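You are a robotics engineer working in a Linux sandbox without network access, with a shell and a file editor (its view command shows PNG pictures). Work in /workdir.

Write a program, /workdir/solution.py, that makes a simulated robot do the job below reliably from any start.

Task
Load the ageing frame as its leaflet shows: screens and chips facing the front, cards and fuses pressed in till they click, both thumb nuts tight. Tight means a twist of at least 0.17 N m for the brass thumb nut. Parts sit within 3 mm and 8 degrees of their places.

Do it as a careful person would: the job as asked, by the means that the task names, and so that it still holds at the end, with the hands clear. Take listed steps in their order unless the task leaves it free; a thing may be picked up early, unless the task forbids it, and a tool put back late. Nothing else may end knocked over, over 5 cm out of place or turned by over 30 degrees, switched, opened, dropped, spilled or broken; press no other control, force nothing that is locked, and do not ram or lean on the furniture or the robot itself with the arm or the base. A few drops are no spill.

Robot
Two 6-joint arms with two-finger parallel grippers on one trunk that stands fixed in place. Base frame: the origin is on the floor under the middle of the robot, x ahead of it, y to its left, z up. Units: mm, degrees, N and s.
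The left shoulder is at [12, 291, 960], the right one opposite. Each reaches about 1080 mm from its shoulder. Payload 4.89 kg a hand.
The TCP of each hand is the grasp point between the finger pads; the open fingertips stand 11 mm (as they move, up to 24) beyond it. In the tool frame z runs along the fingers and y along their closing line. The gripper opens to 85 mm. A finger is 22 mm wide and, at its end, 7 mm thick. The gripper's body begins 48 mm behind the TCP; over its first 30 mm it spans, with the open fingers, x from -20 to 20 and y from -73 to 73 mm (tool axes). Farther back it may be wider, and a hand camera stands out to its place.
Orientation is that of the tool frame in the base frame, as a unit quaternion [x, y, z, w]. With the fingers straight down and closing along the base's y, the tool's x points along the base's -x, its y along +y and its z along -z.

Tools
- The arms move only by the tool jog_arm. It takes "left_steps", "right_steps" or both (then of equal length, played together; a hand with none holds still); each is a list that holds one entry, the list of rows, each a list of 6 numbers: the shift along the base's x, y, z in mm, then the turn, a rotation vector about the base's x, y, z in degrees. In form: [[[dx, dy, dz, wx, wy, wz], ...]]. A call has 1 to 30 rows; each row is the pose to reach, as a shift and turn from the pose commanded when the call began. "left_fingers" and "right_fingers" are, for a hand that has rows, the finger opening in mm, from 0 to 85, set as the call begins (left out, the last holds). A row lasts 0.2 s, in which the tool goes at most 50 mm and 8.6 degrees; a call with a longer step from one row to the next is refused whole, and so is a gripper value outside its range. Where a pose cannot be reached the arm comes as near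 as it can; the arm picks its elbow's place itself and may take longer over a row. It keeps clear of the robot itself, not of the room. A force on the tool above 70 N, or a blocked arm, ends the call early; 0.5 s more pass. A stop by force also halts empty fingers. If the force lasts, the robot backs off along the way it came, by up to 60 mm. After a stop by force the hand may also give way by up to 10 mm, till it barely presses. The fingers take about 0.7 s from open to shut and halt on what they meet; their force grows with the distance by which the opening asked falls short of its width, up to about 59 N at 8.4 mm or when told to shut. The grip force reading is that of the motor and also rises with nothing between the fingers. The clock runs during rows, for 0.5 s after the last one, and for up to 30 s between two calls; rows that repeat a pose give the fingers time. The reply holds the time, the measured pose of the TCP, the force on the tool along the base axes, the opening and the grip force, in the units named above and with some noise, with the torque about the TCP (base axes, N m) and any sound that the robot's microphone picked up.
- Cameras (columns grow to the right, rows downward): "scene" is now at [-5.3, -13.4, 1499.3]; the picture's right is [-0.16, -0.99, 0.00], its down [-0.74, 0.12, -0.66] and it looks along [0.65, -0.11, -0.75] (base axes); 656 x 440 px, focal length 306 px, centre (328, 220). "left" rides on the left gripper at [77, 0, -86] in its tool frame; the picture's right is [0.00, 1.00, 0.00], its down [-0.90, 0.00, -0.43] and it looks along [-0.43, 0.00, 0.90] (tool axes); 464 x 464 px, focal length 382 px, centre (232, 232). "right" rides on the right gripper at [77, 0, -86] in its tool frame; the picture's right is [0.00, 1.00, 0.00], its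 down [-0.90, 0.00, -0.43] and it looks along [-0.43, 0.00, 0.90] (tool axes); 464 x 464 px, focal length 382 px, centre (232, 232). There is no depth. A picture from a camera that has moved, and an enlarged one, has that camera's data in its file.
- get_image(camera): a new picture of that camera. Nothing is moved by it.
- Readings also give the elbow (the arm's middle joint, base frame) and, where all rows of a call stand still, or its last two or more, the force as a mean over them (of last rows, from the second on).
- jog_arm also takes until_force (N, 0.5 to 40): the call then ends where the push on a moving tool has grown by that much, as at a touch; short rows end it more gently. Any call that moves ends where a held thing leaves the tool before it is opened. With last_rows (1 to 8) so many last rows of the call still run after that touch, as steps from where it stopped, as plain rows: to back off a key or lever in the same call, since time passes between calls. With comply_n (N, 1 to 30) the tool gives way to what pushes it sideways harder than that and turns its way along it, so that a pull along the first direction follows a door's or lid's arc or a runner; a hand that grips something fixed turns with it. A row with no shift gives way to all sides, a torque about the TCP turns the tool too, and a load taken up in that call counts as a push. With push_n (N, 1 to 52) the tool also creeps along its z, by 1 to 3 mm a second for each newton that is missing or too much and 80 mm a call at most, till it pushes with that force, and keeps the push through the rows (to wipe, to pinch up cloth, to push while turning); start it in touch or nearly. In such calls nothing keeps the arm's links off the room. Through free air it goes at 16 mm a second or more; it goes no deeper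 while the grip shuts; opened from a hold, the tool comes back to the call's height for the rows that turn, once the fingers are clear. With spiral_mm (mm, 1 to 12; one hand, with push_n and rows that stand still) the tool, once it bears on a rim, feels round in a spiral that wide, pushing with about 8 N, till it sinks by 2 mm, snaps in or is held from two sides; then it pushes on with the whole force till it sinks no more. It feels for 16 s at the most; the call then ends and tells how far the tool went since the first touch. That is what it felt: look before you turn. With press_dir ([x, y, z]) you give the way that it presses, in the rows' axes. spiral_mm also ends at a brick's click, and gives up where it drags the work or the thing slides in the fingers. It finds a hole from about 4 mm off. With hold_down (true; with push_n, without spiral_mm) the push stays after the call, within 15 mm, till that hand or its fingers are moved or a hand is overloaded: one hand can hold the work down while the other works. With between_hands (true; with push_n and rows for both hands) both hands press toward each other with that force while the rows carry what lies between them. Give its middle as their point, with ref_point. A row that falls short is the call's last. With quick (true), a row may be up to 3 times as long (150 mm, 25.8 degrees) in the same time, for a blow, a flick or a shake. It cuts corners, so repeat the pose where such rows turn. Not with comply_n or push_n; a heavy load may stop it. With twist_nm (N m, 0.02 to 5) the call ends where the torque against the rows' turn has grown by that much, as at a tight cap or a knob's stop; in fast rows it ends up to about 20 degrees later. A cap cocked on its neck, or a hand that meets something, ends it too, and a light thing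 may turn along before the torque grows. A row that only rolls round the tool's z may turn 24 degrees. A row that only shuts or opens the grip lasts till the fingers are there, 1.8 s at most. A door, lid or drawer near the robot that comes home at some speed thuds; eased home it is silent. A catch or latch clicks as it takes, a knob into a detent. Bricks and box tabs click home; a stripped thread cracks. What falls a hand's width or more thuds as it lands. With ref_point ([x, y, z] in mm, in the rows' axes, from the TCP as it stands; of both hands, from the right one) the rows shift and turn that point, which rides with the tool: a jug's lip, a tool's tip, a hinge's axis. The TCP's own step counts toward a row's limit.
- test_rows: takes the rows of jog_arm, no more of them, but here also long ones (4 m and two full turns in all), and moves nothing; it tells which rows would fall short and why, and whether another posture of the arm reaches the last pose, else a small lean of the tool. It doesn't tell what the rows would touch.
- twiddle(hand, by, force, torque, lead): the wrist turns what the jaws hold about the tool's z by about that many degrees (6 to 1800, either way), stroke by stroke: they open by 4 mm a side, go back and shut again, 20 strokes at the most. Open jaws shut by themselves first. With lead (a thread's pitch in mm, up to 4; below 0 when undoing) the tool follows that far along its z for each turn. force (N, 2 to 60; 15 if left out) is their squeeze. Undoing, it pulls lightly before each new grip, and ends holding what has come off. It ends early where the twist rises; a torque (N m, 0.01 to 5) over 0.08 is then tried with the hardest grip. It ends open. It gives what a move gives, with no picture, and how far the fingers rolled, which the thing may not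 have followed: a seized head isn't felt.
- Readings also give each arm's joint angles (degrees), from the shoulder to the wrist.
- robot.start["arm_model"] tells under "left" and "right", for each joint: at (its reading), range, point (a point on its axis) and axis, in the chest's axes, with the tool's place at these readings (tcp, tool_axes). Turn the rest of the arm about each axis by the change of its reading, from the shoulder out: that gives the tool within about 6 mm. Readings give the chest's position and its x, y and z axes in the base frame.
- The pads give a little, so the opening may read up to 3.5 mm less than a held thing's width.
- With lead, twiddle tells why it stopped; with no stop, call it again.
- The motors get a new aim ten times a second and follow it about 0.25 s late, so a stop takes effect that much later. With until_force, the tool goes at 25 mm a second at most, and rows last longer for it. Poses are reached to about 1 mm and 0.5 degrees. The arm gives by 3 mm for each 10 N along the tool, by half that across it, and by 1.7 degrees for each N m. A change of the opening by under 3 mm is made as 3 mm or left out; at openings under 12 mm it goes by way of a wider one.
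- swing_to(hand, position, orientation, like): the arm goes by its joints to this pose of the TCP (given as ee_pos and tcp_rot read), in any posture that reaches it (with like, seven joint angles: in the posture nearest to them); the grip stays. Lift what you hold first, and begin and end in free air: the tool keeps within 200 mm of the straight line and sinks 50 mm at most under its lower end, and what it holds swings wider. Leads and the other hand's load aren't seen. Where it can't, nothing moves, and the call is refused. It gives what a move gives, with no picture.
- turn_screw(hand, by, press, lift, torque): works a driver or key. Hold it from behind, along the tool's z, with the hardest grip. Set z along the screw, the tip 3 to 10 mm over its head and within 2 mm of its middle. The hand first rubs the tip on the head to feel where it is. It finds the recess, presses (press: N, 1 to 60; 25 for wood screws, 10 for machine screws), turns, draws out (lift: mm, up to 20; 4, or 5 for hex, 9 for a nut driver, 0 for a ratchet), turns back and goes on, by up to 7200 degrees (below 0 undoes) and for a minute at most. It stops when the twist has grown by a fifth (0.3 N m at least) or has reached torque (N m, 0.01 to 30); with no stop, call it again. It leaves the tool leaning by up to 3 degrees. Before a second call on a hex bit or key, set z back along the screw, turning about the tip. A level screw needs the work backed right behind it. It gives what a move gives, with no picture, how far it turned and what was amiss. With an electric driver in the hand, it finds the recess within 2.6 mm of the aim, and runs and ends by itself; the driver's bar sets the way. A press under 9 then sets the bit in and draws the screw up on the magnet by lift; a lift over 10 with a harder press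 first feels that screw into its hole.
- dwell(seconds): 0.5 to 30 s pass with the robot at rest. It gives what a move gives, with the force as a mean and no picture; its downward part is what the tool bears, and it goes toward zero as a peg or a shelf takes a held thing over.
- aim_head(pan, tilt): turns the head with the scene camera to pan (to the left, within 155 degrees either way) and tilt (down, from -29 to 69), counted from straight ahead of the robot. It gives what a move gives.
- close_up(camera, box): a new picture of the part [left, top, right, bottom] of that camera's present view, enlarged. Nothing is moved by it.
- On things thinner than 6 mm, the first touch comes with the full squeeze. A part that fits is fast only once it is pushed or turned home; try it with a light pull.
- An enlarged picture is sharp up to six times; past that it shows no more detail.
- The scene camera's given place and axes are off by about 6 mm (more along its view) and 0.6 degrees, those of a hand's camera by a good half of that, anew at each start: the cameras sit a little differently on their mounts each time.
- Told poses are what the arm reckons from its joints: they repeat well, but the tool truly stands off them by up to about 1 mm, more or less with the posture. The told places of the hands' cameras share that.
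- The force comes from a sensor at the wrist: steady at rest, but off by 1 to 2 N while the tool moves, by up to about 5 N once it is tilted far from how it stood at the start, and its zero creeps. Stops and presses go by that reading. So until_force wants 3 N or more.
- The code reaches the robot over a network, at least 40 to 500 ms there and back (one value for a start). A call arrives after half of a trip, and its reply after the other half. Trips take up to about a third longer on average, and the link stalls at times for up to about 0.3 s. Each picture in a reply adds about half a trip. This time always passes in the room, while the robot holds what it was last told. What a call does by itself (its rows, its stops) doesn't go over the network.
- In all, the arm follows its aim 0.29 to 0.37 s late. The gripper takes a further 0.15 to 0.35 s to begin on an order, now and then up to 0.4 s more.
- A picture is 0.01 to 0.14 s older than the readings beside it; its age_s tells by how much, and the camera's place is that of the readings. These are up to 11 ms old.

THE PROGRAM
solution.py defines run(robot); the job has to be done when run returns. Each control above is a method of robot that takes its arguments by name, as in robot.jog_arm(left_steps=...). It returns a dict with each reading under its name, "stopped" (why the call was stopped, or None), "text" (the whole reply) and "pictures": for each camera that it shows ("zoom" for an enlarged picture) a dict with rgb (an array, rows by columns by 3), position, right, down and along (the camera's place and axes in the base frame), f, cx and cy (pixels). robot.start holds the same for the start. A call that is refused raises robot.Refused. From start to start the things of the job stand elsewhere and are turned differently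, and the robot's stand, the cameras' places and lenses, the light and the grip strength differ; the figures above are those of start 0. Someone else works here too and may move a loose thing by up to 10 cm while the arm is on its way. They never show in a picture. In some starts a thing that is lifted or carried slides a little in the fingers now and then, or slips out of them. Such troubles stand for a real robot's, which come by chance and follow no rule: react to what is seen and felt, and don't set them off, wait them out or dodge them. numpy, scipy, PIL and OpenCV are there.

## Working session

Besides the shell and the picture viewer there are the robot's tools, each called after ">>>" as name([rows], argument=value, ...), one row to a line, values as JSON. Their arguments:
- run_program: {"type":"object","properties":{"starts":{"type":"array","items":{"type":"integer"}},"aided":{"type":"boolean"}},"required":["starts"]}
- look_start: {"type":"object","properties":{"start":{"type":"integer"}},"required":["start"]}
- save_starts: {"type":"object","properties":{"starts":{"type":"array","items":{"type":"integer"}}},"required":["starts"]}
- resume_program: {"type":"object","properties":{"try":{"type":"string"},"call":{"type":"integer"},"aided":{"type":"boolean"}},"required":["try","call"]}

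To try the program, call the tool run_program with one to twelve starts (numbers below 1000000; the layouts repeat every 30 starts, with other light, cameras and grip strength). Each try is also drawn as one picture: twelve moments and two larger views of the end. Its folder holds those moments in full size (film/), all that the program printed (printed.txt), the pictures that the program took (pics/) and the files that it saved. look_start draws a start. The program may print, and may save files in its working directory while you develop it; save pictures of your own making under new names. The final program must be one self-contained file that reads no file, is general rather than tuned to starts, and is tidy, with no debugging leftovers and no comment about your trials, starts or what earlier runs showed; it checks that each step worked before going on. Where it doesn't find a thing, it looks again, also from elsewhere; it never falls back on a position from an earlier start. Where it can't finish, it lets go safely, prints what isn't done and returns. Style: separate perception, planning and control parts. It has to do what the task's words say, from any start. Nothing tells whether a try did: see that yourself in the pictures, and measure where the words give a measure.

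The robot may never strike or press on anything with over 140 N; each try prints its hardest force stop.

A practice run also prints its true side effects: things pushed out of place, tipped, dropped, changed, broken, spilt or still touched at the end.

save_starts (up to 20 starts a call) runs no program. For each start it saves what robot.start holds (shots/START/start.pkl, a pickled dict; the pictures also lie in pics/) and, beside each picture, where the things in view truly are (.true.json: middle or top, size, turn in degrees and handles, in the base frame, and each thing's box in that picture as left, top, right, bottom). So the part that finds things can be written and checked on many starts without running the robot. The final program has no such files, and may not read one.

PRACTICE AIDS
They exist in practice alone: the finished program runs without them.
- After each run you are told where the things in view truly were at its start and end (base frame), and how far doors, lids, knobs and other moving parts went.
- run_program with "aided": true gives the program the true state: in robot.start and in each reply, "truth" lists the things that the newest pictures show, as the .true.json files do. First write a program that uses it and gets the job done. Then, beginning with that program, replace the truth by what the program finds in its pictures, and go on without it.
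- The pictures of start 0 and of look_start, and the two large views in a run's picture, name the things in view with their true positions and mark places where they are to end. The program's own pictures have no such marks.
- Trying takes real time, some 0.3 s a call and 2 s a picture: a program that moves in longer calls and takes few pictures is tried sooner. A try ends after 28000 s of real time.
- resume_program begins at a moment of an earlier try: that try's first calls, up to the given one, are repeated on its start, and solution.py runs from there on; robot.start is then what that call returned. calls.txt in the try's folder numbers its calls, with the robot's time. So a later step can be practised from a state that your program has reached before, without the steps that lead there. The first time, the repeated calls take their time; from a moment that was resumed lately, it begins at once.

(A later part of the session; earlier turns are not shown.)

```bash
cd /workdir && cat src/45_bench.py src/52_grips.py src/55_routes.py
```

```text
class Thing:
    """One part, where it was last seen. views are close pictures of it there; failed lists grips that went wrong.

    A doubtful part has to be looked at from several sides before it is taken.
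    """

    def __init__(self, kind, pose, score=1.0):
        self.kind, self.pose, self.score = kind, pose, score
        self.fitted = False
        self.doubtful = self.lies
        self.views = []
        self.failed = []

    @property
    def middle(self):
        return carry(self.pose, self.kind.middle)

    @property
    def lies(self):
        return tilt_of(self.pose) > 30

    def solids(self):
        return carried(self.pose, self.kind.bulk)


def surroundings(thing, margin):
    """Points that span a part with a margin round it."""
    points = np.concatenate(thing.solids())
    return np.concatenate([points + margin * step for step in (X, -X, Y, -Y)])


class Bench:
    """What is known of the bench: the frame, the racks, the leaflet and the parts.

    ROOM is the bench's top and the wall behind it. AREA is where parts are looked for, round the frame. The hands
    stay clear of the kit that stands to its right, and of the bench's back as long as the leaflet's place isn't known.
    """

    AREA = np.array([(-430, -240, 0), (390, -240, 0), (390, 440, 0), (-430, 440, 0)], float)
    NEIGHBOUR = [box((330, 900), (-35, 440), (0, 25)), box((340, 900), (-22, 40), (0, 175)),
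                 box((520, 900), (-260, 440), (0, 175)), box((280, 900), (190, 440), (0, 300))]
    BACK = [box((-260, 280), (180, 440), (0, 300))]
    ROOM = [block(0, 0, 3000, 3000, (-40, 0)), box((-1500, 1500), (440, 540), (0, 1500))]

    def __init__(self, frame):
        self.frame = frame
        self.things, self.holders = [], []
        self.fuse_rack = self.leaflet = None
        self.last_loss = None
        self.decoys = []
        self.surveyed = False

    @property
    def ground(self):
        """The frame's pose, let down onto the bench."""
        return self.frame @ shift(z=-FRAME_HEIGHT)

    @property
    def height(self):
        return self.frame[2, 3] - FRAME_HEIGHT

    @property
    def over_frame(self):
        """A box round the space on the frame."""
        return carry(self.frame, block(0, 0, 2 * FRAME_HALF[0], 2 * FRAME_HALF[1], (0, 70)))

    def local(self, point):
        return carry(inverse(self.frame), point)

    def racks(self):
        solids = [solid for kind, pose in self.holders for solid in carried(pose, HOLDERS[kind])]
        return solids + ([] if self.fuse_rack is None else carried(self.fuse_rack, FUSE_RACK))

    def obstacles(self, but=(), unknown=False):
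        """Boxes round everything but these things; with unknown, also round the places to stay out of."""
        solids = carried(self.ground, self.ROOM) + carried(self.frame, [FRAME_BODY] + SOCKETS + STUDS + PEGS) + self.racks()
        if self.leaflet is not None:
            solids += carried(self.leaflet, LEAFLET)
        if unknown:
            solids += carried(self.ground, self.NEIGHBOUR + (self.BACK if self.leaflet is None else []))
        return solids + [solid for thing in self.things if thing not in but for solid in thing.solids()]

    def support(self, point):
        """Height of the bench, the frame or the rack's plate under a point."""
        plates = [carry(pose, HOLDERS[kind][0]) for kind, pose in self.holders] + [carry(self.frame, FRAME_BODY)]
        if self.fuse_rack is not None:
            plates.append(carry(self.fuse_rack, FUSE_RACK[0]))
        middles, axes, halves = box_frames(plates)
        under = np.all(np.abs(np.einsum("nkc,nc->nk", axes, point - middles))[:, :2] < halves[:, :2], 1)
        return float(np.max((middles + halves)[under, 2], initial=self.height))

    def is_work_area(self, view, point):
        """Whether a point lies on the kit's part of the bench, and isn't seen as a picture on the leaflet."""
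        place = self.local(point)[:2]
        hiding = carried(self.ground, self.BACK) if self.leaflet is None else carried(self.leaflet, LEAFLET[:1])
        return (np.all((place > self.AREA[0, :2]) & (place < self.AREA[2, :2]))
                and not blocked(view.eye, point[None], hiding + carried(self.ground, self.NEIGHBOUR[:2]))[0])

    def stances(self, kind, point):
        """Ways in which a part may rest near a point, as poses over the surface that bears it."""
        square = turn(Z * yaw_of(self.frame))
        if kind in HOLDERS:
            return [square @ shift(z=RACK_FLOOR)]
        if kind is NUT:
            return [np.eye(4)]
        step = {BAR: 2.0, CRADLE: 6.0, FUSE: 12.0}[kind]
        spins = [square @ turn(Z * yaw) for yaw in np.arange(0, kind.period, step)]
        if kind is not FUSE:
            return spins
        lying = [spin @ shift(z=2.6) @ turn(X * 90.0) for spin in spins]
        at_holder = self.fuse_rack is None or any(
            length((carry(self.fuse_rack, (0, y, 0)) - point)[:2]) < 12 for y in FUSE_HOLDERS)
        return lying + ([square @ shift(z=FUSE_IN_HOLDER)] if at_holder else [])

    def laid_flat(self, kind, pose):
        """A lying part's pose, laid flat on what is under its middle."""
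        middle, normal = carry(pose, kind.middle), pose[:3, 1] * np.sign(pose[2, 1])
        height = self.support(middle) + np.ptp(kind.bulk[0][:, 1]) / 2
        level = Rotation.align_vectors([Z], [normal])[0].as_rotvec(degrees=True)
        return shift(*middle[:2], height) @ turn(level) @ shift(*-middle) @ pose

    def settled(self, kind, pose):
        """A part's pose, laid flat if it nearly lies so, and not sunk into what bears it."""
        if kind in (FUSE, DISPLAY) and abs(pose[2, 1]) > np.cos(np.radians(8 if kind is FUSE else 1.5)):
            flat = self.laid_flat(kind, pose)
            if length(carry(flat, kind.middle) - carry(pose, kind.middle)) < 1.5:
                return flat
        sunk = max(self.support(corner) - corner[2] for corner in carry(pose, kind.bulk[0]))
        return raised(pose, sunk) if 0 < sunk < 1.5 else pose

    def loose(self, kind):
        return [thing for thing in self.things if thing.kind is kind and not thing.fitted]

    def of_colour(self, cue, but=None):
        """The solids of the known parts that have a cue's colour."""
        return [solid for thing in self.things if thing.kind.cue == cue and thing is not but
                for solid in carried(thing.pose, thing.kind.coloured)]

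    def missing(self):
        return [kind for kind in KINDS if sum(thing.kind is kind for thing in self.things) < kind.count]

    def lose(self, thing):
        """Forgets a part that isn't where it was."""
        self.things.remove(thing)
        self.last_loss, self.decoys, self.surveyed = thing.middle, [], False

    def dismiss(self, thing):
        """Forgets what only looked like a part."""
        self.things.remove(thing)
        self.decoys.append((thing.kind, thing.middle))
        self.surveyed = False

    def is_decoy(self, thing):
        return any(kind is thing.kind and length(spot - thing.middle) < 15 for kind, spot in self.decoys)

    def agreement(self, view, thing):
        """What share of a part is in sight, and on what share of that its colour shows."""
        points = carry(thing.pose, thing.kind.spots)
        seen = view.sees(points, self.obstacles([thing]))
        if thing.kind is DISPLAY and abs(carry(inverse(thing.pose), view.eye)[1]) < 0.12 * length(view.eye - points[0]):
            seen[:] = False
        shown = sample(view.cue(thing.kind.cue), view.project(points[seen])) > 0.4
        return float(seen.mean()), float(shown.sum() / max(len(shown), 1))

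    def update(self, view, kinds=KINDS):
        """Takes in what a picture shows of the loose parts: drops those that are gone, and adds new ones.

        A part that turns up after a loss may have fallen, so it is doubtful.
        """
        for kind in kinds:
            for thing in self.loose(kind):
                in_sight, shown = self.agreement(view, thing)
                if in_sight > 0.3 and shown < 0.4:
                    log('gone', kind.name, self.local(thing.middle), in_sight, shown)  #dev
                    self.lose(thing)
            missing = kind.count - sum(thing.kind is kind for thing in self.things)
            if missing <= 0:
                continue
            found = []
            for rough, score in find_parts(view, kind, self):
                fit = resting_pose([view], kind, rough, self.obstacles())
                found.append(Thing(kind, self.settled(kind, fit.pose) if fit.support > 0.3 else rough, score + fit.support))
                log('found', kind.name, self.local(found[-1].middle), yaw_of(fit.pose), tilt_of(fit.pose), 'score', score, fit.support)  #dev
            found = [thing for thing in found if thing.score > 1.1 and not self.is_decoy(thing)]
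            for thing in sorted(found, key=lambda each: -each.score)[:missing]:
                thing.doubtful |= self.last_loss is not None
                self.things.append(thing)
                self.note_holder(thing)

    def note_holder(self, thing):
        """Notes the piece of rack that a card or a display stands in."""
        if thing.kind in HOLDERS and not thing.doubtful and not thing.lies and thing.pose[2, 3] < self.height + 2 * RACK_FLOOR:
            pose = placed(thing.pose[:3, 3], yaw_of(self.frame))
            self.holders = [each for each in self.holders if length(each[1][:3, 3] - pose[:3, 3]) > 15]
            self.holders.append((thing.kind, pose))
class Grip:
    """A way to hold a part: pose is the tool's pose in the part's frame.

    The fingers close on point, along the part's y when spin is 0, and reach past it by bite. A lean
    above 0 raises the camera's side; aside moves the pads toward the camera. play is the room at each pad
    before the fingers close. With by_touch, the fingertips feel for the surface that the part lies on.
    With sideways, the part's x counts as its up.
    """

    def __init__(self, point, spin, lean, bite, width, play=5.0, cost=0.0, aside=0.0, by_touch=False, sideways=False):
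        self.pose = (shift(*point) @ turn(Y * 90 * sideways) @ turn(Z * spin) @ turn(Y * lean) @ FINGERS_DOWN
                     @ shift(aside, 0, bite - tip_reach(width)))
        self.width, self.opening, self.cost, self.by_touch = width, width + 2 * play, cost, by_touch
        self.least_width = max(width / 2, width - 3)
        self.label = (tuple(point), spin, lean, play, 'touch' * by_touch, 'sideways' * sideways)  #dev


class Pinch:
    """A makeshift grip that only serves to lift a part out of a tight spot. The part may turn in it."""

    by_touch, least_width = True, 3.0

    def __init__(self, pose, width, opening, cost):
        self.pose, self.width, self.opening, self.cost = pose, width, opening, cost
        self.label = ('pinch', width, opening, cost)  #dev


def either_way(*angles):
    return [sign * angle for angle in angles for sign in (1, -1)]


FACES, EDGES = (0, 180), (90, -90)
LEANS = [0] + either_way(10, 20, 28, 35, 42)
SLANTS = either_way(33, 39, 45, 52, 60, 75, 90, 105, 120, 135)


def flat_grips(point, width, depth, leans, play, cost, sideways=False):
    """Grips by the edges of a part that lies on a face: the fingertips reach down to depth below a point in it.

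    At a lean of 90 the tool stands square on the face; otherwise a corner of each pad holds the part.
    Below 62 the same grip can then hold the part upright.
    """
    grips = []
    for spin, lean in itertools.product(EDGES, leans):
        under = -depth * np.sign(spin) * np.sign(lean)
        aside = 0.0 if abs(lean) == 90 else -11.0 * np.sign(lean) * np.sign(90 - abs(lean))
        grips.append(Grip(point + under * Y, spin, lean, 0, width, play, cost, aside, True, sideways))
    return grips


def all_round(point, spins, bite, width, play, cost, sideways=False):
    """Grips on a point from every side."""
    return [Grip(point, spin, lean, bite, width, play, cost, sideways=sideways) for spin in spins for lean in range(-165, 181, 15)]


def card_grips(width):
    return ([Grip((0, 0, 39), spin, lean, 8, 8, 4.5) for spin in FACES for lean in LEANS]
            + [Grip((0, 0, 28), spin, lean, 9, width, 4, 3.0) for spin in EDGES for lean in LEANS])


def fallen_card_grips(width):
    return (flat_grips((0, 0, 39), width, 2.9, SLANTS, 3.5, 2.0) + all_round((0, 0, 39), EDGES, 5, width, 3.5, 1.5)
            + all_round((0, 0, 16), EDGES, 7, width, 3.5, 4.0) + all_round((0, 0, 39), FACES, 4, 8, 4.5, 1.0)
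            + flat_grips((0, 0, 22), 44, 0.5, SLANTS[4:], 3.5, 5.0, True) + all_round((0, 0, 22), EDGES, 7, 44, 3.5, 4.0, True))


GRIPS = {
    PATTERN_CARD: card_grips(52.0),
    DRIVER_CARD: card_grips(34.0),
    FUSE: ([Grip((0, 0, 14), spin, lean, 4.5 - abs(lean) / 9, 5, 4) for spin in FACES for lean in LEANS[:5]]
           + [Grip((0, 0, 14), spin, lean, 4.5 - abs(lean) / 9, 19, 3, 1.0) for spin in EDGES for lean in LEANS[:7]]
           + flat_grips((0, 0, 14.5), 19, 1.8, (-35, -40), 3, 0.0)
           + flat_grips((0, 0, 13), 19, 1.8, (90, -90), 3, 0.0)
           + flat_grips((0, 0, 13), 19, 1.8, (-50, -60, 60, -75, 75, 105, -105, 120, -120, 135), 3, 0.5)),
    BAR: [Grip((x, 0, 1), spin, 0, 0, 16, 5, abs(x) / 20) for spin in FACES for x in (0, 30, -30, 60, -60)],
    NUT: [Grip((0, 0, 4.5), spin, 0, 0, 23, 5) for spin in range(0, 360, 30)],
    CRADLE: ([Grip((x, 0, 9), spin, lean, 6.5 - abs(lean) / 6, 20, 4, abs(x) / 20)
              for spin in FACES for x in (0, -25) for lean in LEANS[:7]]
             + [Grip((40, -6.25, 42), spin, lean, 8, 14, 4, 4.0) for spin in EDGES for lean in LEANS[:7]]
             + [Grip((40, -6.25, 42), spin, lean, 8, 7.5, 5, 6.0) for spin in FACES for lean in LEANS[:7]]),
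    DISPLAY: [Grip((2, 0, 38), spin, lean, 8, 2.3, 5.5, spin / 60) for spin in FACES for lean in LEANS[:7]],
}

# Further grips for parts that have fallen over.
FALLEN_GRIPS = {
    PATTERN_CARD: fallen_card_grips(52.0),
    DRIVER_CARD: fallen_card_grips(34.0),
    FUSE: [Grip((0, 0, 13), spin, lean, 1.5, 5, 4, 2.0) for spin in FACES for lean in either_way(45, 65, 90, 135) + [180]],
    BAR: [Grip((x, 0, 4), spin, lean, 5, 8, 5, abs(x) / 20, sideways=True)
          for spin in EDGES for lean in either_way(90) for x in (0, 50, -50)],
    NUT: [Grip((0, 0, 9), spin, lean, 0.5 if lean % 90 else 4, 23, 4, 2.0)
          for spin in range(0, 360, 30) for lean in either_way(45, 90, 135) + [180]],
    CRADLE: (flat_grips((40, -6.25, 40), 14, 3.1, SLANTS, 4, 3.0) + all_round((40, -6.25, 42), EDGES, 6, 14, 4, 3.0)
             + all_round((-8, 0, 8), FACES, 4, 20, 4, 3.0) + all_round((-8, 0, 8), EDGES, 5, 16, 4, 3.0, True)),
    DISPLAY: (flat_grips((0, 0, 46), 65.6, 0.75, SLANTS[:12], 3, 5.0)
              + flat_grips((0, 0, 8), 65.6, 0.75, either_way(110, 130, 150), 3, 5.0)
              + flat_grips((-8, 0, 24.25), 48.5, 0.75, either_way(60, 120, 140), 3.5, 4.0, True)
              + flat_grips((20, 0, 24.25), 48.5, 0.75, SLANTS[:12], 3.5, 3.0, True)
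              + flat_grips((4, 0, 24.25), 48.5, 0.75, SLANTS[12:], 3.5, 3.0, True)
              + all_round((14, 0, 24.25), EDGES, 6, 48.5, 3.5, 2.0, True) + all_round((8, 0, 30), FACES, 4, 2.3, 5.5, 1.0)),
}


def squeeze(points):
    """How the pads would close on a part, which is given as points from the middle of the fingertips, in the tool's axes.

    Gives the risk that it escapes, the middle and the width of what they hold, and the opening that it needs; or None.
    """
    held, rims, passed = (points[(abs(points[:, 0]) < 11 - inset) & (points[:, 2] < -inset)] for inset in (1.8, 0, -1.5))
    if len(held) < 0.03 * len(points):
        return None
    low, high = held[:, 1].min(), held[:, 1].max()
    first, second = held[held[:, 1] < low + 0.6][:, ::2], held[held[:, 1] > high - 0.6][:, ::2]
    skew = np.linalg.norm(first[:, None] - second, axis=2).min() / max(high - low, 1.0)
    wedge = (np.ptp(rims[:, 1]) - (high - low)) / 1.8
    if skew > 0.5 or wedge > 1.0 or high - low < 4:
        return None
    middle = (low + high) / 2
    risk = 10 * skew + 4 * wedge + 4 / np.sqrt(min(len(first), len(second))) + 3 * (1 - len(held) / len(points))
    return risk, middle, np.ptp(rims[:, 1]), 2 * (np.abs(passed[:, 1] - middle).max() + 2.5)


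def pinches(thing, floor, obstacles):
    """Makeshift grips on a small part that lies on or near a floor: the safest for each attitude of the tool."""
    body = np.concatenate([box(*(np.linspace(low, high, int(high - low) + 2) for low, high in zip(solid.min(0), solid.max(0))))
                           for solid in thing.kind.bulk])
    body = carry(thing.pose, body)
    near = [solid for solid in obstacles if clearance([solid], thing.solids(), 45.0) < 45.0]
    found = []
    for yaw, lean, roll in itertools.product(range(0, 180, 10), (0, 25, -25, 42, -42), (0, 12, -12)):
        lowest = 11 * np.sin(np.radians(abs(lean))) + 20 * np.sin(np.radians(abs(roll)))
        attitude, holds = turn(Y * lean) @ turn(X * roll) @ FINGERS_DOWN, []
        for aside, height in itertools.product(np.arange(-14, 15, 1.5), np.arange(0.5, 6, 1.0)):
            tips = placed((*thing.middle[:2], floor), yaw) @ shift(aside, 0, lowest + height) @ attitude
            hold = squeeze(carry(inverse(tips), body))
            if hold:
                risk, middle, width, opening = hold
                holds.append((risk + (height + abs(lean) / 3 + abs(roll) / 2) / 10,
                              tips @ shift(0, middle, -tip_reach(width)), width, opening))
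        for risk, tool, width, opening in sorted(holds, key=lambda hold: hold[0]):
            fingers = finger_solids(width) + finger_solids(opening)
            if all(clearance(carried(raised(tool, rise), fingers), near, 2.0) > 0.3 + rise for rise in (0.9, 0.0)):
                found += [Pinch(inverse(thing.pose) @ tool @ turn(Z * spin), width, opening, risk) for spin in FACES]
                break
    return sorted(found, key=lambda pinch: pinch.cost)


def hover_pose(tool, distance=55.0):
    """Pose short of a grip, from which the hand's camera has the part in its middle."""
    return tool @ shift(z=-distance)


def viewpoint(chain, camera_seat, point, yaw, lean, distance):
    """Pose of a tool whose camera looks at a point from a distance. It leans toward the arm's shoulder."""
    outward = np.radians(chain.bearing(point))
    attitude = turn(np.array([np.sin(outward), -np.cos(outward), 0]) * lean) @ turn(Z * yaw) @ FINGERS_DOWN
    return shift(*point) @ attitude @ shift(*-carry(camera_seat, Z * distance))


def over(tool, height):
    """Pose from which the open fingers come down on a grip: above it, in the plane of the pads."""
    upward = Z - tool[:3, 1] * tool[2, 1]
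    return shift(*upward * height / length(upward)) @ tool
def paced(poses, stride):
    """Rows along the straight stretches between poses, none longer than the stride or than the arm can turn."""
    steps = [step_between(start, end) for start, end in zip(poses, poses[1:])]
    ends = np.cumsum([0.0] + [max(length(step[:3]) / stride, length(step[3:]) / 8.0, 1e-6) for step in steps])
    rows = []
    for mark in np.linspace(0, ends[-1], int(np.ceil(ends[-1])) + 1)[1:]:
        k = min(int(np.searchsorted(ends, mark)), len(steps)) - 1
        rows.append(stepped(poses[k], steps[k] * (mark - ends[k]) / (ends[k + 1] - ends[k])))
    return rows


def raised(pose, height):
    return shift(z=height) @ pose


def find_route(chain, start, end, carrying, obstacles, floor, margin=15.0):
    """The way up, across and down from start to end, as low as the tool's boxes stay clear, or None.

    A long way keeps them above the floor if it can, since something may have been moved onto it.
    """
    def lifted(pose, level):
        rise = max(level - pose[2, 3], 0.0)
        inward = (chain.points[0] - pose[:3, 3]) * (1, 1, 0)
        for share in (0.0, 0.4, 1.0):
            via = shift(*(Z * rise + share * rise * inward / length(inward))) @ pose
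            joints = chain.solve(via, relaxed=True)
            if joints is not None:
                return via, joints
        return None, None

    tightest = min(margin / 2, *(clearance(carried(pose, carrying), obstacles) - 1.0 for pose in (start, end)))
    levels = min(start[2, 3], end[2, 3]) + np.r_[0:121:12, 145, 180, 230, 300]
    if length((end - start)[:2, 3]) > 70:
        least = floor + max(pose[2, 3] - np.concatenate(carried(pose, carrying))[:, 2].min() for pose in (start, end))
        levels = np.r_[max(least, levels[0]), levels[levels > max(least, levels[0])], levels[levels < least][::-1]]
    for needed, level in itertools.product((margin, tightest), levels):
        (up, first), (over, last) = lifted(start, level), lifted(end, level)
        if up is None or over is None:
            continue
        count = int(max(length(up[:3, 3] - over[:3, 3]) / 15, np.abs(last - first).max() / 6)) + 1
        joints = np.linspace(first, last, count + 1)
        across = [up] + [chain.forward(each)[0] for each in joints[1:-1]] + [over]
        if all(clearance(carried(pose, carrying) + chain.solids(each), obstacles) >= needed
               for pose, each in zip(across, joints)):
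            return [start, up], across, [over, end]
    return None
```

```bash
cd /workdir && cat src/57_planner.py src/80_job.py src/42_fallen.py
```

```text
class Move:
    """One part's trip in one hand: to its seat, or, where seat is None, to a rest on the way.

    After a makeshift move it is open how the part will come to lie.
    """

    def __init__(self, thing, arm, grip, target, seat, cost, makeshift=False):
        self.thing, self.arm, self.grip, self.target, self.seat, self.cost = thing, arm, grip, target, seat, cost
        self.makeshift = makeshift


class Planner:
    """Chooses the arm, the grip and the rests for a part. Of the arms it needs only their kinematic chains."""

    RELAY_COST, SECOND_ARM_COST, FAILURE_COST, MAKESHIFT_COST = 6.0, 4.0, 4.0, 36.0

    def __init__(self, bench, arms):
        self.bench, self.arms = bench, arms

    def holding_cost(self, arm, grip, pose, obstacles):
        """How awkward it is to hold a part at a pose with a grip; infinite where it is out of reach or too tight."""
        tool = raised(pose @ grip.pose, 0.5 * grip.by_touch)
        lean = 180.0 - tilt_of(tool)
        if lean > 62 or abs(tool[2, 1]) > 0.6:
            return np.inf
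        hand = hand_solids(grip.opening)
        if clearance(carried(tool, finger_solids(grip.width) + hand), obstacles, 1.0) < 0.3:
            return np.inf
        way = [solid for height in (3, 15, 35) for solid in carried(over(tool, height), hand)]
        gap = clearance(way, obstacles, 3.0)
        joints = arm.chain.solve(tool) if gap > 0.5 else None
        if joints is None or arm.chain.solve(raised(tool, 35), relaxed=True) is None:
            return np.inf
        if clearance(arm.chain.solids(joints), obstacles, 5.0) < 5.0:
            return np.inf
        camera_low = max(-tool[2, 0], 0.0)
        return lean / 12 + 3 * camera_low + (3.0 - gap) + max(0.0, 25 - joints[2]) / 12 + abs(joints[5]) / 400

    def seating_cost(self, arm, grip, seat, pose, obstacles):
        """The same at a seat. A hard push wants the tool upright, and any seat a firm grip."""
        cost = self.holding_cost(arm, grip, pose, obstacles) + 20 * (grip not in GRIPS[seat.kind])
        return cost + seat.clicks * (180.0 - tilt_of(pose @ grip.pose)) / 3

    def holds(self, thing):
        """Each arm with each grip, and what that choice costs by itself."""
        return [(arm, grip, grip.cost + k * self.SECOND_ARM_COST + self.FAILURE_COST * thing.failed.count(grip))
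                for k, arm in enumerate(self.arms) for grip in GRIPS[thing.kind] + FALLEN_GRIPS[thing.kind] * thing.lies]

    def direct_move(self, things, seat):
        """The cheapest way to bring one of these parts to a seat in one go, or None."""
        best, least = None, np.inf
        for thing in things:
            obstacles = self.bench.obstacles([thing], unknown=True)
            for arm, grip, cost in self.holds(thing):
                cost += len(thing.failed)
                if cost + (180.0 - tilt_of(thing.pose @ grip.pose)) / 12 >= least:
                    continue
                cost += self.holding_cost(arm, grip, thing.pose, obstacles)
                for target in seat.poses(self.bench.frame) if cost < least else ():
                    total = cost + self.seating_cost(arm, grip, seat, target, obstacles)
                    if total < least:
                        best, least = Move(thing, arm, grip, target, seat, total), total
        return best

    def open_spots(self, thing):
        """Places where a part can be laid down with room all round: on the frame, or else on the bench."""
        bench, size = self.bench, np.ptp(np.concatenate(thing.kind.bulk), axis=0).max()
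        spots = ([bench.frame @ shift(x, -45) for x in (60, -60, 0)]
                 + [bench.ground @ shift(x, -145) for x in (90, 30, -30, -90)]
                 + [bench.ground @ shift(x, y) for x, y in ((-210, 70), (-210, 130), (60, 145), (-60, 145), (0, 145))])
        room = block(0, 0, size + 31, min(size + 17, 90), (0, 9))
        parts = [solid for other in bench.things if other is not thing for solid in other.solids()]
        return [spot for spot in spots if clearance([carry(spot, room)], parts) > 0][:3]

    def rests(self, thing):
        """Poses in which a part can be put down, to be taken again another way."""
        bench, kind = self.bench, thing.kind
        holders = [pose for held, pose in bench.holders if held is kind or kind in CARDS and held is PATTERN_CARD]
        if kind is FUSE and bench.fuse_rack is not None:
            holders = [bench.fuse_rack @ shift(0, y, FUSE_IN_HOLDER) for y in FUSE_HOLDERS]
        stances = [np.eye(4)] + [DISPLAY_ON_SIDE] * (kind is DISPLAY and thing.lies)
        in_holders = [holder @ turn(Z * spin) @ stance for holder in holders for spin in FACES for stance in stances]
        in_open = []
        if kind in (CRADLE, BAR, NUT):
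            in_open += [bench.ground @ shift(x, y) @ turn(Z * yaw)
                        for x, y in ((0, -140), (-90, -140), (90, -140), (-210, 70), (-210, 130), (0, 145))
                        for yaw in (0, 90, 180, -90)]
        if kind is FUSE or thing.lies and kind is not BAR:
            lying = kind.lying(thing.pose[2, 1] > 0 or kind is FUSE)
            in_open += [spot @ turn(Z * yaw) @ lying for spot in self.open_spots(thing)
                        for yaw in ((0, 45, -45) if kind is FUSE else range(0, 360, 45))]
        others = [solid for other in bench.things if other is not thing for solid in other.solids()]
        fixed = bench.obstacles([thing], unknown=True)
        in_open = [pose for pose in in_open if clearance(carried(raised(pose, 1.0), kind.bulk), fixed, 1.0) > 0.5]
        return [pose for pose in in_holders + in_open if clearance(carried(pose, kind.bulk), others, 5.0) >= 5.0]

    def relayed_move(self, thing, seat):
        """The first move of the cheapest way to a seat by one or two rests, or None."""
        obstacles, holds = self.bench.obstacles([thing], unknown=True), self.holds(thing)
        seats = seat.poses(self.bench.frame)
        poses = [thing.pose] + self.rests(thing)
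        costs = np.array([[self.holding_cost(arm, grip, pose, obstacles) for arm, grip, _ in holds] for pose in poses]
                         + [[self.seating_cost(arm, grip, seat, pose, obstacles) for arm, grip, _ in holds]
                            for pose in seats])
        legs = costs[:, None] + costs[None] + [cost for _, _, cost in holds]
        to_go = legs.min(2)[:, -len(seats):].min(1)
        to_go = np.minimum(to_go, (legs.min(2) + to_go + self.RELAY_COST).min(1))
        totals = (legs[0] + to_go[:, None] + self.RELAY_COST + len(thing.failed))[1:-len(seats)]
        if not totals.size or totals.min() == np.inf:
            return None
        rest, hold = np.unravel_index(totals.argmin(), totals.shape)
        return Move(thing, *holds[hold][:2], poses[1 + rest], None, totals.min())

    def makeshift_move(self, thing):
        """A move that lifts a part out of a tight spot or an odd attitude, in any grip that holds.

        It lays the part down in the open, as flat as it can.
        """
        bench, kind = self.bench, thing.kind
        obstacles = bench.obstacles([thing], unknown=True)
        offers = [(arm, grip, cost) for arm, grip, cost in self.holds(thing) if grip not in thing.failed]
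        if kind is FUSE:
            fresh = (pinch for pinch in pinches(thing, bench.support(thing.middle), obstacles) if all(
                length(step_between(pinch.pose, other.pose) * (1, 1, 1, 0.2, 0.2, 0.2)) > 4 for other in thing.failed))
            offers += [(arm, pinch, pinch.cost + self.arms.index(arm))
                       for pinch, arm in itertools.product(itertools.islice(fresh, 60), self.arms)]
        options = []
        for arm, grip, cost in offers:
            cost += self.holding_cost(arm, grip, thing.pose, obstacles) / 4
            for tip in [0 * Y] + either_way(25 * Y, 50 * Y, 33 * X) if cost < np.inf else ():
                pose = thing.pose @ grip.pose @ turn(tip) @ inverse(grip.pose)
                options.append((cost + 12 * (1 - abs(pose[2, 2 if kind in (BAR, NUT) else 1])) + length(tip) / 25, arm, grip, pose))
        for cost, arm, grip, pose in sorted(options, key=lambda option: option[0])[:60]:
            lowest = np.concatenate(carried(pose, kind.bulk + carried(grip.pose, finger_solids(grip.opening))))[:, 2].min()
            middle = np.concatenate(carried(pose, kind.bulk)).mean(0)
            for spot, yaw in itertools.product(self.open_spots(thing), (0, 60, -60, 120, -120)):
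                target = spot @ placed(0.5 * Z, yaw - yaw_of(spot)) @ shift(*-middle[:2], -lowest) @ pose
                if (clearance(carried(target, kind.bulk), obstacles, 1.0) > 0.3
                        and self.holding_cost(arm, grip, target, obstacles) < np.inf):
                    return Move(thing, arm, grip, target, None, cost, makeshift=True)
        return None

    def best_move(self, things, seat):
        best = self.direct_move(things, seat)
        if best is None or best.cost > 2 * self.RELAY_COST + 4:
            moves = [best] + [self.relayed_move(thing, seat) for thing in things]
            best = min((move for move in moves if move), key=lambda move: move.cost, default=None)
        if best is None or best.cost > self.MAKESHIFT_COST and seat.kind is FUSE:
            moves = (self.makeshift_move(thing) for thing in things if thing.lies and not thing.doubtful)
            best = next((move for move in moves if move), best)
        return best

    def plan(self, seat):
        """The next move toward filling a seat, or None. A part that has fallen comes first, as it may be in the way."""
        things = self.bench.loose(seat.kind)
        fallen = [thing for thing in things if len(thing.failed) < 3 and (
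            thing.lies and seat.kind is not FUSE or clearance(thing.solids(), [self.bench.over_frame], 1.0) < 0)]
        return fallen and self.best_move(fallen, seat) or self.best_move(things, seat)

    def is_free(self, arm, pose, opening):
        """Whether a hand can stand at a pose with room to spare."""
        joints = arm.chain.solve(pose, relaxed=True)
        return joints is not None and clearance(carried(pose, hand_solids(opening)) + arm.chain.solids(joints),
                                                self.bench.obstacles(unknown=True), 8.0) >= 8.0

    def sighting(self, arm, tool, kind):
        """Pose near a grip, and opening, from which the hand's camera sees the part well."""
        back = 190 if kind is BAR else 55
        aside = shift(*carry(self.bench.frame, -45 * Y) - self.bench.frame[:3, 3]) if kind is DISPLAY else np.eye(4)
        for distance, rise in ((back, 0), (back, 20), (55, 20), (45, 40), (20, 60), (0, 60), (0, 90)):
            pose = aside @ raised(hover_pose(tool, distance), rise)
            if self.is_free(arm, pose, WIDE_OPEN):
                return pose, WIDE_OPEN
        return over(tool, 35), None

    def lookouts(self, point, distance, spins, camera_seats):
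        """Arms and poses from which a hand's camera looks at a point, the handiest first."""
        for arm, lean, spin in itertools.product(self.arms, (0, 15, 30), spins):
            pose = viewpoint(arm.chain, camera_seats[arm], point, yaw_of(self.bench.frame) + spin, lean, distance)
            if self.is_free(arm, pose, WIDE_OPEN):
                yield arm, pose

    def press_grip(self, arm, thing, spots):
        """The handiest way to set the shut fingers on a part's top at each of these spots, or None."""
        obstacles = self.bench.obstacles([thing], unknown=True)
        grips = [Grip((0, 0, 0), spin, lean, -11 * np.sin(np.radians(abs(lean))), 0, 0)
                 for spin in FACES + EDGES for lean in LEANS[:5]]
        costs = [sum(self.holding_cost(arm, grip, spot, obstacles) for spot in spots) for grip in grips]
        return grips[int(np.argmin(costs))] if min(costs) < np.inf else None
# ======================================================================================================
# The job
# ======================================================================================================

class Job:
    MOVES_PER_SEAT, ROUNDS = 20, 3

    def __init__(self, robot):
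        self.station = Station(robot)
        self.seats = leaflet_steps()

    def next_move(self, seat):
        """Plans the next move for a seat, after a new look at the bench if a part is missing or nothing suits."""
        station = self.station
        for second_look in (False, True):
            if second_look or (station.bench.missing() and not station.bench.surveyed):
                station.bench.decoys = [] if second_look else station.bench.decoys
                station.survey()
            move = station.planner.plan(seat)
            for thing in [move.thing] if move else station.bench.loose(seat.kind):
                if thing.doubtful:
                    station.study(thing)
                    return None
            if move:
                return move
        raise Trouble(f"no part for {seat.name} was found within reach")

    def fill(self, seat):
        for _ in range(self.MOVES_PER_SEAT):
            dump_state(self)  #dev
            move = self.next_move(seat)
            dump_state(self)  #dev
            try:
                if move:
                    log('MOVE', seat.name, 'seat' if move.seat else ('rest', show(self.station, move.target)), move.arm.side, move.grip.label, move.cost, 'from', show(self.station, move.thing.pose))  #dev
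                    Trip(self.station, move).run()
            except Mishap as mishap:
                print(f"{seat.name}: {mishap}")
                log('MISHAP', seat.name, str(mishap))  #dev
            if seat.thing:
                return
        raise Trouble(f"{seat.name} couldn't be fitted")

    def run(self):
        try:
            if self.station.bench is None:
                self.station.set_up()
            for _ in range(self.ROUNDS):
                for seat in self.seats:
                    if not seat.thing:
                        self.fill(seat)
                self.station.review(self.seats)
                if all(seat.thing for seat in self.seats):
                    break
        finally:
            self.station.park(self.station.arms)


def run(robot):
    robot = Logged(robot)  #dev
    job = Job(robot)
    try:
        job.run()
    except (Trouble, robot.Refused) as trouble:
        print(f"Stopped: {trouble}")
        log('STOPPED', str(trouble))  #dev
    undone = [seat.name for seat in job.seats if not seat.thing]
    print("Not done: " + ", ".join(undone) if undone else "The frame is loaded.")
class Overlap:
    """Rates many poses of a part at once, by how much of its colour in some pictures they cover, and how little else."""

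    CELL = 3

    def __init__(self, views, kind, spot, hiding, known):
        self.kind, self.spot, self.views = kind, spot, views
        self.evidence, self.depths = [], []
        for view in views:
            taken = view.silhouette(known)
            masks = {kind.cue: np.where(taken, -0.3, np.clip(4 * view.cue(kind.cue) - 1.6, -1, 1))}
            if kind is DISPLAY:
                dark = view.cue("dark")
                masks["dark"] = 0.1 * np.clip((dark - np.percentile(dark, 93) + 0.35) / 0.15, -1, 1)
            self.evidence.append({cue: self.shrunk(mask) for cue, mask in masks.items()})
            rows, columns = (np.indices(self.shrunk(taken).shape) + 0.5) * self.CELL - 0.5
            rays = view.rays(np.column_stack([columns.ravel(), rows.ravel()]))
            self.depths.append(first_hits(view.eye, rays, view.blind + hiding).reshape(rows.shape).astype(np.float32))

    def shrunk(self, image):
        return cv2.resize(image.astype(np.float32), None, fx=1 / self.CELL, fy=1 / self.CELL, interpolation=cv2.INTER_AREA)

    def lookup(self, number, cue, local, blur):
        """The evidence at points that are given in a view's own frame; a little below 0 where they are hidden."""
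        view = self.views[number]
        pixels = ((view.centre + view.f * local[..., :2] / local[..., 2:]) / self.CELL - 0.5).astype(np.float32)
        image = cv2.GaussianBlur(self.evidence[number][cue], (0, 0), blur * view.scale_at(self.spot) / self.CELL)
        hidden = local[..., 2] > cv2.remap(self.depths[number], pixels, None, cv2.INTER_NEAREST) + 1.5
        return np.where(hidden, -0.1 * image.max(), cv2.remap(image, pixels, None, cv2.INTER_LINEAR))

    def centre(self, radius):
        """The point round the spot where the pictures agree best on the part's colour."""
        steps = np.linspace(-radius, radius, 31)
        points = self.spot + box(steps, steps, steps)
        scores = sum(self.lookup(k, self.kind.cue, carry(inverse(view.pose), points).reshape(31, -1, 3), self.kind.size / 5)
                     for k, view in enumerate(self.views)).ravel()
        return points[np.argmax(scores - 0.01 * np.linalg.norm(points - self.spot, axis=1))]

    def scores(self, attitudes, places, blur):
        """The rating for each attitude, with the middle of the part's colour at each place."""
        total = 0.0
        for (number, view), (cue, (points, areas)) in itertools.product(enumerate(self.views), self.kind.skins.items()):
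            turned = (attitudes.transpose(0, 2, 1) @ view.pose[:3, :3]).astype(np.float32)
            local = (points - self.kind.centre).astype(np.float32) @ turned + carry(inverse(view.pose), places)[:, None]
            shown = -np.sum(areas.astype(np.float32) @ turned * local, 2) / np.linalg.norm(local, axis=2)
            total = total + np.sum(np.maximum(shown, 0) * self.lookup(number, cue, local, blur), 1)
        return total


def unlike(attitudes, scores, count, angle):
    """Indices of the best attitudes that lie at least an angle apart."""
    scores, chosen = scores.copy(), []
    while len(chosen) < count and scores.max() > -np.inf:
        chosen.append(int(scores.argmax()))
        scores[np.einsum("nij,ij->n", attitudes, attitudes[chosen[-1]]) > 1 + 2 * np.cos(np.radians(angle))] = -np.inf
    return chosen


def likely_poses(overlap):
    """Rough poses, in any attitude, that rate well; the likeliest first."""
    kind, chance = overlap.kind, np.random.default_rng(0)
    attitudes = Rotation.random(6000, chance).as_matrix()
    places = overlap.centre(40.0) + chance.normal(0, kind.size / 12, (len(attitudes), 3))
    scores = overlap.scores(attitudes, places, kind.size / 12)
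    for count, doubt in zip(np.repeat((60, 25, 12), 5), np.geomspace(1.0, 0.08, 15)):
        kept = unlike(attitudes, scores, count, 20.0 * doubt + 5)
        steps = chance.normal(0, doubt, (len(kept), 50, 6)) * (np.arange(50) > 0)[:, None]
        turns = Rotation.from_rotvec(steps[..., 3:].reshape(-1, 3) * 9, degrees=True).as_matrix()
        attitudes = turns @ np.repeat(attitudes[kept], 50, axis=0)
        places = (places[kept, None] + steps[..., :3] * kind.size / 10).reshape(-1, 3)
        scores = overlap.scores(attitudes, places, max(doubt * kind.size / 16, 0.4))
    return [shift(*places[k]) @ turn(rotvec_of(attitudes[k])) @ shift(*-kind.centre)
            for k in unlike(attitudes, scores, 6, 15.0)]


def any_pose(views, kind, guess, hiding, known):
    """Exact pose of a part that lies near a guess in any attitude. known holds other solids of its colour."""
    overlap, spread = Overlap(views, kind, carry(guess, kind.centre), hiding, known), (3, 3, 3, 8, 8, 8)
    fits = [refine_part(views, kind, pose, placed(carry(pose, kind.centre)), spread, hiding, (4, 3, 2, 1, 1))
            for pose in [guess] + likely_poses(overlap)]
    fits[0].merit *= 1.05
    poses = np.array([fit.pose for fit in fits])
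    covers = overlap.scores(poses[:, :3, :3], poses[:, :3] @ np.r_[kind.centre, 1], 0.4) / (len(views) * kind.size ** 2)
    log('any pose', kind.name, np.round([fit.merit for fit in fits]), np.array([fit.support for fit in fits]), covers)  #dev
    if covers.max() < 0.08:
        return Fit(None, guess)
    best = max(itertools.compress(fits, covers >= 0.08), key=lambda fit: fit.merit)
    return best if kind.twin is None else told_from_twin(views, kind, best.pose, spread, hiding)
```

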